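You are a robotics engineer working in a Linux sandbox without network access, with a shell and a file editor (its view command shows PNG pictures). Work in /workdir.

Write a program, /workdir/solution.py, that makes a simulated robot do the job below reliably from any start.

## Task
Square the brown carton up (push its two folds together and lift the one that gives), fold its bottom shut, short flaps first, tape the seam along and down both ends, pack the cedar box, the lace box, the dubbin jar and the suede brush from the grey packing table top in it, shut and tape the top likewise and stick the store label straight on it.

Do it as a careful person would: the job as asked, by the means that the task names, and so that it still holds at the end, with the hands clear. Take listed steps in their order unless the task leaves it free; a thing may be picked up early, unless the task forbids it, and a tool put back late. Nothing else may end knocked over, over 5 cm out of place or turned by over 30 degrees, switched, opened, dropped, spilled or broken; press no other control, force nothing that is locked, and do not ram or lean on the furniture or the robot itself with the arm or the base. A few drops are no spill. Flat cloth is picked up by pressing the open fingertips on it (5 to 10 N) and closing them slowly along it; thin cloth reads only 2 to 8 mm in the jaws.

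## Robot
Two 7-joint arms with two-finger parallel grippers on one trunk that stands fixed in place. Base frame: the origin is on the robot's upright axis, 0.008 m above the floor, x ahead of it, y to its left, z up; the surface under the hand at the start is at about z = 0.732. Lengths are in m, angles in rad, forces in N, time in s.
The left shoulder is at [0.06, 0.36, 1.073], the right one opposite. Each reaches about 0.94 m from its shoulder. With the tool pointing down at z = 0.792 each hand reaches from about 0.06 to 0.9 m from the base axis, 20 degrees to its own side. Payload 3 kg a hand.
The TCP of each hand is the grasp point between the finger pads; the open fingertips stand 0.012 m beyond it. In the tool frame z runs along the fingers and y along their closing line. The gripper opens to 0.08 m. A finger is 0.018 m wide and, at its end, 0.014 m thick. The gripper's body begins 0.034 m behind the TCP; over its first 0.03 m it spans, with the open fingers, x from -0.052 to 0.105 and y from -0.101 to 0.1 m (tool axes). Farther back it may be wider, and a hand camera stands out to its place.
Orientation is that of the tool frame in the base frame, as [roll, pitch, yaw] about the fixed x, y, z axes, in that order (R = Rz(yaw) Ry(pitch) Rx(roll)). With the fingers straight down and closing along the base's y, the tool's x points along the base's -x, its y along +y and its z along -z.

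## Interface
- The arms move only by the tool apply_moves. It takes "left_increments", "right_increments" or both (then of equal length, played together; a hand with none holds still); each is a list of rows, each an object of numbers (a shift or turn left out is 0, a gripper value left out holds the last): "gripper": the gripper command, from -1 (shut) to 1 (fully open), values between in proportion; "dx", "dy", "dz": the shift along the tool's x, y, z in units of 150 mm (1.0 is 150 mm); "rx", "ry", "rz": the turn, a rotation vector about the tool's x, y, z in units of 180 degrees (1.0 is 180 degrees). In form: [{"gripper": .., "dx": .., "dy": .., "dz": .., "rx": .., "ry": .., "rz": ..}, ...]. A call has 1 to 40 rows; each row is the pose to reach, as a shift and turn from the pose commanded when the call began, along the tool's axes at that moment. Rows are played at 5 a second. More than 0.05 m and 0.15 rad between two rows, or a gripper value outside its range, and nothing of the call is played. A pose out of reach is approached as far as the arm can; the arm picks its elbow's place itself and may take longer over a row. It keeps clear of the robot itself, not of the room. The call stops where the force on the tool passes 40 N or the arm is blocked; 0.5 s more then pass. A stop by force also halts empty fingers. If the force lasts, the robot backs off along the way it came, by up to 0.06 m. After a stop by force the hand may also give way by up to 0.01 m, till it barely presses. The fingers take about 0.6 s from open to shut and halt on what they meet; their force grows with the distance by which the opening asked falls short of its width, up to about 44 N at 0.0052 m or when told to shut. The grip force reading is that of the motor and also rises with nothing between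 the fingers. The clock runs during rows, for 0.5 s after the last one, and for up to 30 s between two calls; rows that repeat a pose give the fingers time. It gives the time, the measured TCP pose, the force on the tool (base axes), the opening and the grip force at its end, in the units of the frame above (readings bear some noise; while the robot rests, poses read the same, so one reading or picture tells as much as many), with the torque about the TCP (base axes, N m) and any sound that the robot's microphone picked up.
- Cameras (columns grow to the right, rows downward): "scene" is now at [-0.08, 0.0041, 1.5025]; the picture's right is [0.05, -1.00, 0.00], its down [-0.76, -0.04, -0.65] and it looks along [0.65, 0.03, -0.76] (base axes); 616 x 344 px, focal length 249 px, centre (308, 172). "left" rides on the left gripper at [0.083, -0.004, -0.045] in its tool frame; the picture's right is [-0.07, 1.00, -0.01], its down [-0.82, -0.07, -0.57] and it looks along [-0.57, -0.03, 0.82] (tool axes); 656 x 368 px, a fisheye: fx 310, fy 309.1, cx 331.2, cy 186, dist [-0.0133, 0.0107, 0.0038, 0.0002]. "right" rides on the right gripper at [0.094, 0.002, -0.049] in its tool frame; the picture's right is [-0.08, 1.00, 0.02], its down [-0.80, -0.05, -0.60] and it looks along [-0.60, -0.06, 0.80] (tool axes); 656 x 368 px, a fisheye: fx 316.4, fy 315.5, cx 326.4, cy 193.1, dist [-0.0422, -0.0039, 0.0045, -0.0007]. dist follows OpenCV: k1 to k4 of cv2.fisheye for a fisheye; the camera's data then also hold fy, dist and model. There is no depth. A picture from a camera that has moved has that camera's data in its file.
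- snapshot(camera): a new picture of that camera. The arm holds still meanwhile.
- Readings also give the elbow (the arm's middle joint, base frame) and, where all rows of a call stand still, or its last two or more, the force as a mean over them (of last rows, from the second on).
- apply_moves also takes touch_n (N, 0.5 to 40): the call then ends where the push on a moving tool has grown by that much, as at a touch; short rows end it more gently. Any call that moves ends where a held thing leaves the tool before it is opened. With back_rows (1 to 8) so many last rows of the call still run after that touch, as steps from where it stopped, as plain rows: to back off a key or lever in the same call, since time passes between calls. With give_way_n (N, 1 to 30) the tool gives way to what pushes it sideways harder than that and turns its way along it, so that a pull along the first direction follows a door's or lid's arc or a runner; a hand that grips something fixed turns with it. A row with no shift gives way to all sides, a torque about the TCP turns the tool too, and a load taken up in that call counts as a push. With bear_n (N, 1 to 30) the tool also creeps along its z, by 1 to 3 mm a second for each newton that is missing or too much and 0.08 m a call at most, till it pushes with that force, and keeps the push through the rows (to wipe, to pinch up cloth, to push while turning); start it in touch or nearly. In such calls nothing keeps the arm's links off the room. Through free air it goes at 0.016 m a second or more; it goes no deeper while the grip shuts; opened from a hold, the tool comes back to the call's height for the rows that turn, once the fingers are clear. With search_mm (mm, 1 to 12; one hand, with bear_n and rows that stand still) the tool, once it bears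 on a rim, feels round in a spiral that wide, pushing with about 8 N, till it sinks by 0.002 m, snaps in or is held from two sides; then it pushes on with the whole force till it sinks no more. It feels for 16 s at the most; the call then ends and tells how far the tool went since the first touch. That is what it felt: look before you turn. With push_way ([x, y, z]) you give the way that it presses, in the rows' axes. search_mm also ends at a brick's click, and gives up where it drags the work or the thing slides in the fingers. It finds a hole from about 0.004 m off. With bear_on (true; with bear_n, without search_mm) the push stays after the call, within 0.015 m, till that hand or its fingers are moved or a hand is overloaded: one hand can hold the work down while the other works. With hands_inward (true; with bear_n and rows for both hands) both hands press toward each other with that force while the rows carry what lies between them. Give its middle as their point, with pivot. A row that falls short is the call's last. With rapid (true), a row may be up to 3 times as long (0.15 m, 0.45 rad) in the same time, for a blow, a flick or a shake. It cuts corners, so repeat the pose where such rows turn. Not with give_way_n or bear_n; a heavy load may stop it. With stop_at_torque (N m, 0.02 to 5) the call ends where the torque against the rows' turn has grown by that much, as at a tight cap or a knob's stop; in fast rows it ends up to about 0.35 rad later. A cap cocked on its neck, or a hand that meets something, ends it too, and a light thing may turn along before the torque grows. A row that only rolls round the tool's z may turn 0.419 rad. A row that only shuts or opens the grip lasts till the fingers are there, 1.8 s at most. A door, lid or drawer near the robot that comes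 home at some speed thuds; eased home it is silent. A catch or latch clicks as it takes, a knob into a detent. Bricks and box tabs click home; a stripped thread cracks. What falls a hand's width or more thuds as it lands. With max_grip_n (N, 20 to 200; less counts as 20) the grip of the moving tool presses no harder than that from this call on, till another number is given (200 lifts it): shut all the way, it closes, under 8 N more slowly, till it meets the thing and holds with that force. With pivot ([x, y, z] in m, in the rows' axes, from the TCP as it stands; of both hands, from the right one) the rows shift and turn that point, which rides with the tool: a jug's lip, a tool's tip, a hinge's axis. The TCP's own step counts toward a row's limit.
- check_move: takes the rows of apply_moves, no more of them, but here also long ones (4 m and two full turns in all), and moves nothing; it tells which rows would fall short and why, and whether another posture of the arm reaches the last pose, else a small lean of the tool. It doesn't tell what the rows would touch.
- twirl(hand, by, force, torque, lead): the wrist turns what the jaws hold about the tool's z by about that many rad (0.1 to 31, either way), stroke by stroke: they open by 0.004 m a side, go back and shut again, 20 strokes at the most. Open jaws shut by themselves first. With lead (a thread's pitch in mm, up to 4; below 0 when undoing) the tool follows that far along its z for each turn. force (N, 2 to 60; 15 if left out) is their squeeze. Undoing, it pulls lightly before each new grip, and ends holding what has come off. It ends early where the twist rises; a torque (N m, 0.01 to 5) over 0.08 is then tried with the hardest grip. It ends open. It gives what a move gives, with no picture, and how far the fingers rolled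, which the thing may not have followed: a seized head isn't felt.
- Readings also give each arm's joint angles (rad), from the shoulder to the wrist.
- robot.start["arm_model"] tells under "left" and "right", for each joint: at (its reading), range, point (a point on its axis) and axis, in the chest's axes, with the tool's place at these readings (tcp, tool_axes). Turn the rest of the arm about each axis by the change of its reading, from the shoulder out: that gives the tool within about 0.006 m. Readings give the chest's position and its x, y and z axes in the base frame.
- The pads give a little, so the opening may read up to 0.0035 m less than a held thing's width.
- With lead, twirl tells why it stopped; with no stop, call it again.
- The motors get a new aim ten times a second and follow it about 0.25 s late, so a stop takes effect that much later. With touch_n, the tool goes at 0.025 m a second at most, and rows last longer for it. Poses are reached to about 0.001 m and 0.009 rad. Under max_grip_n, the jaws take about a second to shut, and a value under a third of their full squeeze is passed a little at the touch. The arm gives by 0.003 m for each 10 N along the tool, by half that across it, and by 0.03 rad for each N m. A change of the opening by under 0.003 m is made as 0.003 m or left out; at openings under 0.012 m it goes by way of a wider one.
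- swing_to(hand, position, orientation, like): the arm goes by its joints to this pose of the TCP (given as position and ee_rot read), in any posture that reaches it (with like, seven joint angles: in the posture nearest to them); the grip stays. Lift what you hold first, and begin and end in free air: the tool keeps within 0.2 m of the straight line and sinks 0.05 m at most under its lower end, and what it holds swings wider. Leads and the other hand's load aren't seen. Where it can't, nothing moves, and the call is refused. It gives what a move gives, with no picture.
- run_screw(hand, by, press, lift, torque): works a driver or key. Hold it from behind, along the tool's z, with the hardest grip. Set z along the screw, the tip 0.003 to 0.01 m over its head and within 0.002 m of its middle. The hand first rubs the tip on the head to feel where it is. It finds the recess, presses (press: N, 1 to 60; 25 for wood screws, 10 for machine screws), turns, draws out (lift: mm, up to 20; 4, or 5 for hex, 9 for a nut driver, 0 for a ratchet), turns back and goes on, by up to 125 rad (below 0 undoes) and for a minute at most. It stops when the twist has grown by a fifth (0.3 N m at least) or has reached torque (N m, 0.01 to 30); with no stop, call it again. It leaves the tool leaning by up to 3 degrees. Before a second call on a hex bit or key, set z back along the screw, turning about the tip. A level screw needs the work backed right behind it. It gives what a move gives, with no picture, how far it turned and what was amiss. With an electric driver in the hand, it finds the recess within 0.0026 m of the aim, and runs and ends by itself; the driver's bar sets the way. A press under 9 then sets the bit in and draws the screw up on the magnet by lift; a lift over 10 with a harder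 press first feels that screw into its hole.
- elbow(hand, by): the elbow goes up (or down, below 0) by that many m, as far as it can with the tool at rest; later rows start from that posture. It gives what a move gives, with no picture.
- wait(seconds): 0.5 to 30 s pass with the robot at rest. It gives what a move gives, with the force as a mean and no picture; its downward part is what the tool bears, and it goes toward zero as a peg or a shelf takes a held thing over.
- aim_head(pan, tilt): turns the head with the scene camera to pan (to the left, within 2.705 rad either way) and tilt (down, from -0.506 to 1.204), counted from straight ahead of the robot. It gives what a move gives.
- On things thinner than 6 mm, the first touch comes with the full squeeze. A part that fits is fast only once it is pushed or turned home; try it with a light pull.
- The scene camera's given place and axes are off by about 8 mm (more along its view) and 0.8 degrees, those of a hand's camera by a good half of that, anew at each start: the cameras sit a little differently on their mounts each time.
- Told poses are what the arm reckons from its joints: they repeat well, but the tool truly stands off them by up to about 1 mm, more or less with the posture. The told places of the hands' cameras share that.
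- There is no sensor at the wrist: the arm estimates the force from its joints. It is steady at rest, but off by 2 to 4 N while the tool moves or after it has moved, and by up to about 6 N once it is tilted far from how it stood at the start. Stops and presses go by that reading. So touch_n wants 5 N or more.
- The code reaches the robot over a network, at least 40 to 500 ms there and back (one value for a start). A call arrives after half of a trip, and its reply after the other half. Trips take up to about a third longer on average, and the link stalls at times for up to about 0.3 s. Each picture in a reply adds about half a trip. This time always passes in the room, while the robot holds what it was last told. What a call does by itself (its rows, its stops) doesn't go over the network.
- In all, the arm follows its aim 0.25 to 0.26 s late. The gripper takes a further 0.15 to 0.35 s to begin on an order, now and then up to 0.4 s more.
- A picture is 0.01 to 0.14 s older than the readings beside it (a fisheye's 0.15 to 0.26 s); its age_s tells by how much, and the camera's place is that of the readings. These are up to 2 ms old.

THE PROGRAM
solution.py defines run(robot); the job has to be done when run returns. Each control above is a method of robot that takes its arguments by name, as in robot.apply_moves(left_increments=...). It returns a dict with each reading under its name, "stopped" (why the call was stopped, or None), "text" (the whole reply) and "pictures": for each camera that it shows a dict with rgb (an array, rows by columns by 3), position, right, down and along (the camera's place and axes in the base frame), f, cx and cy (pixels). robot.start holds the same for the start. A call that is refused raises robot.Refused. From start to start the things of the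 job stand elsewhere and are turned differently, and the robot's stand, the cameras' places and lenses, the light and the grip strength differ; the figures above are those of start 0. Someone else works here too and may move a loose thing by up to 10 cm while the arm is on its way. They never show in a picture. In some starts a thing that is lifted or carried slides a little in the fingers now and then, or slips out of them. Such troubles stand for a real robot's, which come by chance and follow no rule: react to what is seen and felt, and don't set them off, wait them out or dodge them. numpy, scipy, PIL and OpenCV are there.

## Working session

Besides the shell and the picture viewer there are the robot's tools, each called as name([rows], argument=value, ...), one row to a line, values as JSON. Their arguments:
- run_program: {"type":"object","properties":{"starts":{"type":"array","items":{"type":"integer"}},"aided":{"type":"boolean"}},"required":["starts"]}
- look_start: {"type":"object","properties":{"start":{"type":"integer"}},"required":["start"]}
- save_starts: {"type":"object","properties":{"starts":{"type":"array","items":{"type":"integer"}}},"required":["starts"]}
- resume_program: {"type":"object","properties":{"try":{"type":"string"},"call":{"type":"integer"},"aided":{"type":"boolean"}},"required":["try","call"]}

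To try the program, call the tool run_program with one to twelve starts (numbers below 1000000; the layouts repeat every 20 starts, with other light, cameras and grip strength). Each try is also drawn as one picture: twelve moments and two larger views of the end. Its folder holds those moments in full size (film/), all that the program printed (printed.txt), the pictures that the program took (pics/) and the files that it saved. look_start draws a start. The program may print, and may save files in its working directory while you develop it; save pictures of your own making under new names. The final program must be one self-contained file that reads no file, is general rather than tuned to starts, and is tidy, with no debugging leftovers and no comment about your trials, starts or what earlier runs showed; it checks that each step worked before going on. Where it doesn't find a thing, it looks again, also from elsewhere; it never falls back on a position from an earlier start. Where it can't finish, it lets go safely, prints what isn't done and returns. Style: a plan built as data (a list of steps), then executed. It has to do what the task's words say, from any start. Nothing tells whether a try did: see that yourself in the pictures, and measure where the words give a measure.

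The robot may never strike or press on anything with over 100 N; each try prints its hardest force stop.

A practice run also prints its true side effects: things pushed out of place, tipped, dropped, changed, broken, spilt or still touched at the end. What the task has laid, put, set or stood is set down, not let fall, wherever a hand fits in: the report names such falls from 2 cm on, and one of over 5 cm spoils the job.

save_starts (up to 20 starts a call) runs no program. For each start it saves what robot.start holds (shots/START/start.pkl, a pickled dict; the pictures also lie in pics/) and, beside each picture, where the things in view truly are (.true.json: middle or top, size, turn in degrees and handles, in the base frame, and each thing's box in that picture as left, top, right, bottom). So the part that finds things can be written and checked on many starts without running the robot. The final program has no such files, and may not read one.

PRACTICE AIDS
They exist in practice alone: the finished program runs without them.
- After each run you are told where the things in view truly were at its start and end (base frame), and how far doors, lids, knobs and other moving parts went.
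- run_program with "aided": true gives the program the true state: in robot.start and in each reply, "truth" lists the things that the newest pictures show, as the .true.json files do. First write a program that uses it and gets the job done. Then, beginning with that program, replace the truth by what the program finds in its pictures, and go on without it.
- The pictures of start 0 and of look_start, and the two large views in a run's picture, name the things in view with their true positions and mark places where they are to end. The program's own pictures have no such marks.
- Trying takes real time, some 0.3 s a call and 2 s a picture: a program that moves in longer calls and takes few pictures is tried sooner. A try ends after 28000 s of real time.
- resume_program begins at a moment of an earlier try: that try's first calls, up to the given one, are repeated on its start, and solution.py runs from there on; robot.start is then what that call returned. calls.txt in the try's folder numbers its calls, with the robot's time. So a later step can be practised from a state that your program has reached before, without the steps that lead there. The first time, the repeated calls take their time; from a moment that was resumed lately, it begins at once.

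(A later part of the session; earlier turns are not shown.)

```bash
cd /workdir && wc -l src/*
```

```text
   57 src/00_head.py
  177 src/10_geom.py
  141 src/20_arms.py
  165 src/30_poses.py
  197 src/40_camera.py
  126 src/45_shapes.py
  180 src/50_layout.py
  132 src/55_bench.py
  413 src/60_steps.py
   62 src/70_plan.py
 1650 total
```

```bash
cd /workdir && cat src/00_head.py src/10_geom.py src/20_arms.py
```

```text
"""Make up the brown carton, pack it, tape it and label it.

The job is the list PLAN at the end of this file; run() carries it out step by step.
Lengths are in metres and angles in degrees, unless a name says otherwise.
"""
import functools
import itertools
import re
from collections import namedtuple

import cv2
import numpy as np
from scipy import ndimage
from scipy.spatial import ConvexHull, cKDTree
from scipy.spatial.transform import Rotation

X, Y, Z = np.eye(3)
HANDS = ('left', 'right')
SIDE = {'left': 1, 'right': -1}

# The carton: its creases, its flaps and its board.
LONG, SHORT, WALL, FLAP, BOARD = 0.22, 0.15, 0.101, 0.076, 0.0035
FLAT_LENGTH, TUBE_LENGTH, FLAT_THICKNESS = LONG + SHORT, WALL + 2 * FLAP, 0.012
RIM_ON_FLAPS, RIM_UPRIGHT = 0.176, 0.1025      # height of the upper long flaps' creases

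# The goods: their size; how far from the middle, how deep and at what lean they are gripped;
# and the roll, tilt and place (e, s, up) of the hand that sets them down in the carton.
Good = namedtuple('Good', 'size grip stow')
GOODS = {'suede brush': Good((0.11, 0.036, 0.032), (0.02, 0.004, 17), (-33, 25, 0.0, 0.017, 0.053)),
         'cedar box': Good((0.1, 0.05, 0.036), (0.015, 0.004, 12), (0, 20, 0.004, 0.013, 0.05)),
         'lace box': Good((0.095, 0.04, 0.026), (0.008, 0.004, 15), (-33, 15, 0.0, 0.008, 0.072)),
         'dubbin jar': Good((0.052, 0.052, 0.044), (0.0, 0.008, 8), (0, 8, 0.003, 0.002, 0.083))}

# The tape gun, in its own frame: x toward the nose, z along the roll's axle.
GUN_WIDTH, ROLLER_RADIUS = 0.058, 0.0125
GUN_HANDLE_Y, GUN_ROLLER = -0.017, np.array([0.141, -0.05, GUN_WIDTH / 2])
GUN_SEAT = (-0.046, 0.033, 0)      # x and z of the grip on the handle, and the fingers' lean toward the nose
HIGH_GUN_SEAT = (-0.046, 0.042, 0)      # keeps the palm above the label feeder

LABEL_LENGTH, LABEL_WIDTH, FEEDER_HEIGHT = 0.09, 0.06, 0.075
LABEL_OFF_SEAM = -0.036      # the label goes on the right long flap
FIXTURES = ('blue store box', 'green store box', 'leaflet', 'tape gun', 'label')
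TABLE_WIDTH, TABLE_HEIGHT = 1.2, 0.74      # the height is a first guess, till it is measured


class Trouble(Exception):
    """A step did not go as it should."""


class Blocked(Trouble):
    """A move was stopped or fell short."""


class Slipped(Trouble):
    """What the hand held is no longer in it."""


# ---------------------------------------------------------------- geometry

def sin(degrees):
    return np.sin(np.radians(degrees))


def cos(degrees):
    return np.cos(np.radians(degrees))


def ramp(x, low, high):
    return np.clip((x - low) / (high - low), 0, 1)


def unit(v):
    v = np.asarray(v, float)
    return v / np.maximum(np.linalg.norm(v, axis=-1, keepdims=True), 1e-12)


def heading(v):
    return float(np.degrees(np.arctan2(v[1], v[0])))


def wrap(angle, period=360):
    return (angle + period / 2) % period - period / 2


def rot(axis, degrees):
    return Rotation.from_rotvec(unit(axis) * np.radians(degrees)).as_matrix()


def pointing(fingers, camera):
    """Tool orientation with the fingers along one direction and the camera toward another."""
    z = unit(fingers)
    x = unit(camera - np.dot(camera, z) * z)
    return np.column_stack([x, np.cross(z, x), z])


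def leaning(toward, degrees, camera):
    """Tool orientation with the fingers down and tipped toward a level direction."""
    return pointing(toward * sin(degrees) - Z * cos(degrees), camera)


def upright(camera_heading):
    return pointing(-Z, rot(Z, camera_heading) @ X)


class Pose(namedtuple('Pose', 'p R width', defaults=[None])):
    """Place and orientation of a tool, and the opening of its jaws (None leaves them be)."""

    def moved(self, shift):
        return self._replace(p=self.p + shift)

    def world(self, points):
        return self.p + np.asarray(points) @ self.R.T

    def jaws(self, width):
        return self._replace(width=width)


class Place:
    """A level frame on the table: e runs along a thing, s to the left of that."""

    def __init__(self, origin, yaw):
        self.origin, self.yaw = np.array(origin, float), float(yaw)
        self.e = np.array([cos(yaw), sin(yaw), 0.0])
        self.s = np.array([-sin(yaw), cos(yaw), 0.0])
        self.axes = np.array([self.e, self.s, Z])
        self.values = np.array([*self.origin, self.yaw])

    def __call__(self, e=0.0, s=0.0, z=0.0):
        return self.origin + e * self.e + s * self.s + z * Z

    def world(self, points):
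        return self.origin + np.asarray(points) @ self.axes

    def put(self, solids):
        return [self.world(solid) for solid in solids]

    def local(self, points):
        return (np.asarray(points) - self.origin) @ self.axes.T

    def shifted(self, e=0.0, s=0.0, z=0.0, turn=0.0):
        return Place(self(e, s, z), self.yaw + turn)

    def toward(self, other, share, turn_share=None):
        turn = wrap(other.yaw - self.yaw) * (share if turn_share is None else turn_share)
        return Place(self.origin + share * (other.origin - self.origin), self.yaw + turn)

    def distance(self, other):
        return float(np.linalg.norm((self.origin - other.origin)[:2]))


ORIGIN = Place((0, 0, 0), 0)


def lattice(e, s, z=0.0):
    return np.stack(np.broadcast_arrays(np.reshape(e, (-1, 1)), np.reshape(s, (1, -1)), z), -1).astype(float)


def patch(length, width, z, e=0.0, s=0.0, count=(5, 3)):
    return lattice(e + length * np.linspace(-0.5, 0.5, count[0]), s + width * np.linspace(-0.5, 0.5, count[1]), z).reshape(-1, 3)


def border(length, width, z, count=(8, 5)):
    return np.vstack([patch(length, width, z, count=(count[0], 2)), patch(length, 0.6 * width, z, count=(2, count[1] - 2))])


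def ring(radius, z, e=0.0, s=0.0, count=16):
    angles = np.arange(count) * 360 / count
    return np.column_stack([e + radius * cos(angles), s + radius * sin(angles), np.full(count, z)])


def prism(base, rise):
    """A convex solid, as its two end faces."""
    return np.array([base, np.add(base, rise)], float)


def block(length, width, top, e=0.0, s=0.0, foot=0.0):
    return prism(patch(length, width, foot, e, s, (2, 2))[[0, 1, 3, 2]], (top - foot) * Z)


def drum(radius, top, e=0.0, s=0.0, foot=0.0):
    return prism(ring(radius, foot, e, s), (top - foot) * Z)


def corners_of(solids):
    return np.vstack([solid.reshape(-1, 3) for solid in solids])


@functools.lru_cache(1000)
def hull(coordinates):
    planes = np.unique(ConvexHull(np.reshape(coordinates, (-1, 3))).equations.round(7), axis=0)
    return planes[:, :3], planes[:, 3]


def planes_of(solid):
    return hull(tuple(solid.flat))


def edge_samples(solids, spacing):
    """Points along the solids' edges, each as two corner numbers and the share of the way between them."""
    pairs, first = [], 0
    for solid in solids:
        n = solid.shape[1]
        for k in range(n):
            pairs += [(first + a, first + b) for a, b in ((k, (k + 1) % n), (n + k, n + (k + 1) % n), (k, n + k))]
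        first += 2 * n
    corners = corners_of(solids)
    counts = [int(round(np.linalg.norm(corners[a] - corners[b]) / spacing)) for a, b in pairs]
    ends = np.repeat(pairs, counts, axis=0)
    return ends[:, 0], ends[:, 1], np.concatenate([(np.arange(n) + 0.5) / max(n, 1) for n in counts])[:, None]


def wireframe(solids):
    corners, (a, b, share) = corners_of(solids), edge_samples(solids, 0.025)
    return np.vstack([corners, corners[a] + share * (corners[b] - corners[a])])


def first_hit(solids, eye, points):
    """How far along the way from the eye to each point the solids are met (1: at the point, inf: never)."""
    first = np.full(points.shape[:-1], np.inf)
    for normals, offsets in map(planes_of, solids):
        along = (points - eye) @ normals.T + 1e-12
        cut = -(normals @ eye + offsets) / along
        enters, leaves = np.where(along < 0, cut, 0).max(-1), np.where(along > 0, cut, np.inf).min(-1)
        first = np.where(enters < leaves, np.minimum(first, enters), first)
    return first


def clearance(points, solids):
    """The least gap between each set of points and the solids. Heights are better known, so they count threefold."""
    scale = np.array([1, 1, 3])
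    return np.min([(points @ (normals * scale).T + offsets).max(-1).min(-1)
                   for normals, offsets in (planes_of(solid * scale) for solid in solids)], axis=0)


# ---------------------------------------------------------------- the arms

ROW_LIMIT, JAW_LIMIT = 40, 0.08
WRIST_STOP = {'left': -40, 'right': 55}     # camera heading that a wrist cannot turn through


def tip_and_twist(hand, R):
    """An orientation as the tipping of the fingers and the twist about them (rad)."""
    z = R[:, 2]
    tipping = unit(np.cross(-Z, z)) * np.arccos(np.clip(-z[2], -1, 1))
    twist = heading(Rotation.from_rotvec(-tipping).apply(R[:, 0]))
    twist = (twist - WRIST_STOP[hand]) % 360 + WRIST_STOP[hand]
    return np.array([tipping[0], tipping[1], np.radians(twist)])


def orientation(angles):
    return Rotation.from_rotvec([angles[0], angles[1], 0]).as_matrix() @ upright(np.degrees(angles[2]))


def angle_between(A, B):
    return Rotation.from_matrix(A.T @ B).magnitude()


class Arms:
    """Moves the hands along poses given in the base frame."""

    def __init__(self, robot):
        self.robot = robot
        self.readings = dict(robot.start)
        self.aim = {hand: self.pose(hand) for hand in HANDS}      # what each hand was last told
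        self.holds = dict.fromkeys(HANDS)                         # least width of what it holds

    def pose(self, hand):
        R = Rotation.from_euler('xyz', self.readings[hand + '_ee_rot']).as_matrix()
        return Pose(np.array(self.readings[hand + '_position'], float), R)

    def width(self, hand):
        return float(self.readings[hand + '_gripper_width'])

    def force(self, hand):
        return np.array(self.readings[hand + '_ft_force'], float)

    def call(self, control, **arguments):
        reply = getattr(self.robot, control)(**arguments)
        self.readings.update(reply)
        return reply

    def rows(self, paths, step, turn):
        """Paths cut into rows of at most that step (m) and turn (rad), in time with each other."""
        rows = {hand: [] for hand in paths}
        last = {hand: np.r_[self.aim[hand].p, tip_and_twist(hand, self.aim[hand].R)] for hand in paths}
        for poses in zip(*paths.values()):
            goal = {hand: np.r_[pose.p, tip_and_twist(hand, pose.R)] for hand, pose in zip(paths, poses)}
            gaps = [goal[hand] - last[hand] for hand in paths]
            count = max(max(np.linalg.norm(d[:3]) / step, (np.hypot(*d[3:5]) + abs(d[5])) / turn) for d in gaps)
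            count = max(1, int(np.ceil(count - 1e-6)))
            for hand, pose in zip(paths, poses):
                for v in np.linspace(last[hand], goal[hand], count + 1)[1:]:
                    rows[hand].append(Pose(v[:3], orientation(v[3:]), pose.width))
            last = goal
        return rows

    def increments(self, rows):
        arguments = {}
        for hand, poses in rows.items():
            start, coded = self.aim[hand], []
            for pose in poses:
                shift = start.R.T @ (pose.p - start.p) / 0.15
                turn = Rotation.from_matrix(start.R.T @ pose.R).as_rotvec() / np.pi
                row = dict(zip(('dx', 'dy', 'dz', 'rx', 'ry', 'rz'), map(float, [*shift, *turn])))
                if pose.width is not None:
                    row['gripper'] = float(np.clip(2 * pose.width / JAW_LIMIT - 1, -1, 1))
                coded.append(row)
            arguments[hand + '_increments'] = coded
        return arguments

    def go(self, paths, step=0.04, turn=0.14, hold=0, **options):
        """Play {hand: poses}. Returns whether a touch that was asked for ended the move."""
        rows = {hand: poses + poses[-1:] * hold for hand, poses in self.rows(paths, step, turn).items()}
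        alarms = 0
        while any(rows.values()):
            count = min(len(list(itertools.takewhile(lambda pose: angle_between(self.aim[hand].R, pose.R) < 2.9,
                                                     poses[:ROW_LIMIT]))) for hand, poses in rows.items())
            reply = self.call('apply_moves', **self.increments({h: r[:count] for h, r in rows.items()}), **options)
            reason = reply['stopped'] or ('out of reach' if 'out of reach' in reply['text'] else None)
            for hand, poses in rows.items():
                self.aim[hand] = self.pose(hand) if reason else poses[count - 1].jaws(None)
            for hand in rows:
                self.check_hold(hand)
            if reason and 'left the tool' in reason and alarms < 3:
                alarms += 1
                row = re.search(r'row (\d+)', reason)
                count = int(row.group(1)) - 1 if row else count
            elif reason and 'touch_n' in options and 'out of reach' not in reason:
                return True
            elif reason:
                raise Blocked(reason)
            rows = {hand: poses[count:] for hand, poses in rows.items()}
        return False

    def move(self, hand, *poses, **options):
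        return self.go({hand: poses}, **options)

    def both(self, *pairs, **options):
        """Play (left pose, right pose) pairs."""
        return self.go(dict(zip(HANDS, zip(*pairs))), **options)

    def shift(self, hand, by, width=None, **options):
        return self.move(hand, self.aim[hand].moved(by).jaws(width), **options)

    def can_reach(self, hand, *poses):
        rows = self.rows({hand: poses}, step=1.0, turn=0.8)
        return 'short' not in self.robot.check_move(**self.increments(rows))['text']

    def settle(self, *hands):
        """In free air a hand is where it was told to be."""
        for hand in hands:
            self.aim[hand] = self.pose(hand)

    def grip(self, hand, least, force=200):
        """Shut on a thing that is at least that wide."""
        self.shift(hand, 0, width=0, hold=4, max_grip_n=force)
        self.holds[hand] = least
        self.check_hold(hand)

    def check_hold(self, hand):
        if self.holds[hand] is not None and self.width(hand) < self.holds[hand]:
            self.holds[hand] = None
            raise Slipped(f'the {hand} hand is empty')

    def release(self, hand, *widths):
        self.holds[hand] = None
        self.move(hand, *[self.aim[hand].jaws(width) for width in widths], hold=2, max_grip_n=200)

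    def bear(self, hand, newtons):
        """Press down with that force, and go on pressing while the other hand works."""
        aim = self.aim[hand]
        self.move(hand, aim, hold=5, bear_n=newtons, bear_on=True, push_way=[float(v) for v in aim.R.T @ -Z])
        self.aim[hand] = Pose(self.pose(hand).p - 0.0003 * newtons * Z, aim.R)
```

```bash
cd /workdir && cat src/30_poses.py
```

```text
# ---------------------------------------------------------------- where the hands go

TIP = 0.011      # from the TCP to the fingertips


def fingertip(point, R, width, edge=0, side=0.0):
    """The pose that puts the fingertips on a point: edge 1 is their camera side, -1 the other."""
    return Pose(point - R @ [0.009 * edge, side, TIP], R, width)


def at_folds(flat, a, b, tilt_a, tilt_b):
    """Both hands against the folds of the lying carton, which are at a and b (along, up)."""
    return tuple(fingertip(flat(along - FLAT_LENGTH / 2, 0, up), leaning(inward, tilt, -inward), 0, edge=-1)
                 for (along, up), tilt, inward in ((a, tilt_a, flat.e), (b, tilt_b, -flat.e)))


def prising(flat, angle, squeeze, up=0.0):
    """The folds pushed together and the right one lifted, till the walls stand at that angle."""
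    return at_folds(flat, (squeeze / 2, up + 0.0022),
                    (LONG + SHORT * cos(angle) - squeeze / 2, up + 0.002 + SHORT * sin(angle)), 7, 12)


def overbending(flat, angle, slope, tilt_a, tilt_b, squeeze, lift):
    """The open carton between the hands, with the line between its folds rising at that slope."""
    diagonal = np.array([LONG + SHORT * cos(angle), SHORT * sin(angle)])
    rocked = max(heading(diagonal) - slope, 0)
    a = np.array([LONG - LONG * cos(rocked), LONG * sin(rocked) + lift + 0.0023])
    b = a + (np.linalg.norm(diagonal) - squeeze) * np.array([cos(slope), sin(slope)])
    return at_folds(flat, a, b, tilt_a, tilt_b)


def upending(tube, height, angle, lift, width=0):
    """The right hand on the upper bottom flap of the lying tube, which is tipped up by that angle."""
    turn = rot(-tube.e, angle)
    middle = tube(0, 0, TUBE_LENGTH / 2 * sin(angle) + (height / 2 + 0.002) * cos(angle) + lift)
    return Pose(middle + turn @ (-(TUBE_LENGTH / 2 - 0.02) * tube.s + height / 2 * Z),
                turn @ pointing(tube.s, tube.e), width)


def on_flap(crease, inward, angle, radius, off):
    """A point off the outer face of a flap that is folded inward by that angle."""
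    return crease + radius * (sin(angle) * inward + cos(angle) * Z) + off * (sin(angle) * Z - cos(angle) * inward)


def on_bottom_short_flaps(rim, angle, off=0.0, up=0.0):
    """Both hands on the short flaps of the carton that stands crosswise, leaning out past its upright long flaps."""
    return tuple(Pose(on_flap(rim(end * LONG / 2, -0.008, up - BOARD), -end * rim.e, angle, 0.042, 0.0175 + off),
                      leaning(-end * rim.e, 42, -rim.s), 0) for end in (-1, 1))


def on_top_short_flaps(rim, angle, off=0.0, up=0.0):
    """The left hand on the far short flap and the right on the near one, equally far from the creases."""
    poses = []
    for end, tilt in ((1, 10), (-1, 40)):
        inward = -end * rim.e
        R = leaning(inward, tilt, end * rim.s)
        bulk = 0.014 * abs((cos(angle) * inward - sin(angle) * Z) @ R[:, 1])
        radius = np.interp(angle, [0, 30, 80], [0.068 - 0.014 * sin(tilt), 0.066 - 0.014 * sin(tilt + 30), 0.043])
        poses.append(fingertip(on_flap(rim(end * LONG / 2, 0, up - BOARD), inward, angle, radius, bulk + off), R, 0))
    return tuple(poses)


def holding_short_flaps(rim, up):
    return Pose(rim(0, 0.04, up + 0.002), pointing(-Z, rim.s), JAW_LIMIT)


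def on_long_flap(rim, hand, angle, up=0.0, by_edge=False):
    """A hand on the long flap on its side. The right one ends nearly upright, to hold the carton.

    An empty carton would slide from a plain push, so there the sloping fingertips press on the flap's edge.
    """
    inward = -SIDE[hand] * rim.s
    e, last_tilt = {'left': (0.0, 33), 'right': (0.03, 13)}[hand]
    tilt = np.interp(angle, [-25, 0, 57, 90] if by_edge else [-20, 20, 57, 90], [33 * by_edge, 33, 33, last_tilt])
    R = leaning(inward, tilt, -inward)
    off = BOARD + 0.018 * sin(max(0, angle + tilt - 90))
    if by_edge:
        radius, off = np.interp(angle, [0, 12, 35, 55, 90], [0.083, 0.079, 0.077, 0.072, 0.06]), off * ramp(angle, 0, 40)
    else:
        radius = np.interp(angle, [-25, -10, 50, 90], [FLAP, 0.066, 0.066, 0.055])
    point = on_flap(rim(e, SIDE[hand] * SHORT / 2, up), inward, angle, radius, off)
    return fingertip(point + R[:, 2] * TIP * ramp(angle, -10, -25), R, JAW_LIMIT, edge=-1)


def holding_long_flaps(face, up, width):
    return fingertip(face(-0.07, 0, up), leaning(face.e, 10, -face.e), width, edge=1)


def pressing(face, e, s, up, width=0, tilt=10):
    """The left fingertips on the carton's upper face."""
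    return fingertip(face(e, s, up), leaning(-face.s, tilt, face.s), width, edge=1)


def spreading(rim, angle, radius=0.062):
    """Both hands inside the long flaps, which are bent outward by that angle."""
    return tuple(Pose(on_flap(rim(0, side * SHORT / 2), side * rim.s, angle, radius, 0.017),
                      leaning(-side * rim.s, 8, side * rim.s), 0) for side in (1, -1))


def holding_gun(origin, axes, seat=GUN_SEAT):
    x, z, lean = seat
    return Pose(origin + axes @ [x, GUN_HANDLE_Y, z], axes @ leaning(X, lean, -X))


def gun_in_hand(hand, seat, points):
    """Where points of the gun are, with the hand at that pose."""
    grip = holding_gun(0, np.eye(3), seat)
    return hand.world((points - grip.p) @ grip.R)


def rearing_gun(place, share, seat=GUN_SEAT):
    """The gun part of the way from lying at a place to hanging nose down.

    Its nose stays just over the table meanwhile: held out level, its weight would twist it in the fingers.
    """
    axes = rot(Z, place.yaw * (1 - share)) @ rot(Y, 75 * share) @ rot(X, 90 * share ** 1.5)
    pose = holding_gun(0, axes, seat)
    lowest = (corners_of(KINDS['tape gun'].solids) @ axes[2]).min()
    into_reach = np.clip(0.55 - place.origin[0], -0.12, 0.06) * share
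    return Pose(place(seat[0] + into_reach, GUN_HANDLE_Y, pose.p[2] - lowest + 0.003 * (share > 0)), pose.R)


def taping(face, e, up, pitch, seat=GUN_SEAT):
    """The gun over the seam, nose down by that pitch, with the roller's axle at (e, up)."""
    axes = rot(face.s, pitch) @ np.column_stack([face.e, Z, -face.s])
    return holding_gun(face(e, 0, up) - axes @ GUN_ROLLER, axes, seat)


def clamping(place, angle, below, squeeze, lift):
    """Both hands against the long walls, that far below the taped face, with the carton turned over by that angle."""
    half = (RIM_ON_FLAPS + BOARD) / 2
    turn, tilt = rot(place.s, angle), 13 * (1 - angle / 90)
    middle = place(0, 0, (LONG / 2 + BOARD) * abs(sin(angle)) + half * abs(cos(angle)) + lift)
    edge = -1 if tilt > 0 else 1
    poses = []
    for inward in (-place.s, place.s):
        point = -0.05 * place.e + (half - below - 0.009 * edge) * Z - inward * (SHORT / 2 + BOARD + 0.001 - squeeze)
        poses.append(fingertip(middle + turn @ point, turn @ leaning(inward, 90 - tilt, -Z), JAW_LIMIT, edge))
    return tuple(poses)


def reaching_in(place, roll, tilt, e, s, up, width=None):
    """The left hand in the open carton, with its palm lengthwise between the short walls."""
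    R = rot(place.s, -roll) @ rot(place.e, tilt) @ pointing(-Z, place.s)
    return Pose(place(e + 0.074 * (R[:, 2] @ place.e), s, up), R, width)


def gripping(name, place, turn, lean=None):
    """The left hand round one of the goods, with its camera turned by that angle from the thing's length."""
    (_, width, height), (off_middle, depth, packing_lean), _ = GOODS[name]
    along = place.shifted(turn=turn)
    return Pose(along(off_middle, 0, height - depth), leaning(along.e, packing_lean if lean is None else lean, along.e),
                width + 0.024)


def peeling(label, side, out, up, width):
    """The right hand at a front corner of the label, with its lower pad that far to the side and above the feeder."""
    R = leaning(-side * label.s, 57, label.e)
    return Pose(label(0.0355, side * out, FEEDER_HEIGHT + up) + R[:, 1] * np.sign(R[2, 1]) * width / 2, R, width)


def laying_label(face, side, up, width, back=0.0, dip=3):
    return Pose(face(-side * 0.0355, -0.066 - back, up + width / 2), rot(face.s, dip * side) @ pointing(face.s, -side * face.e), width)
```

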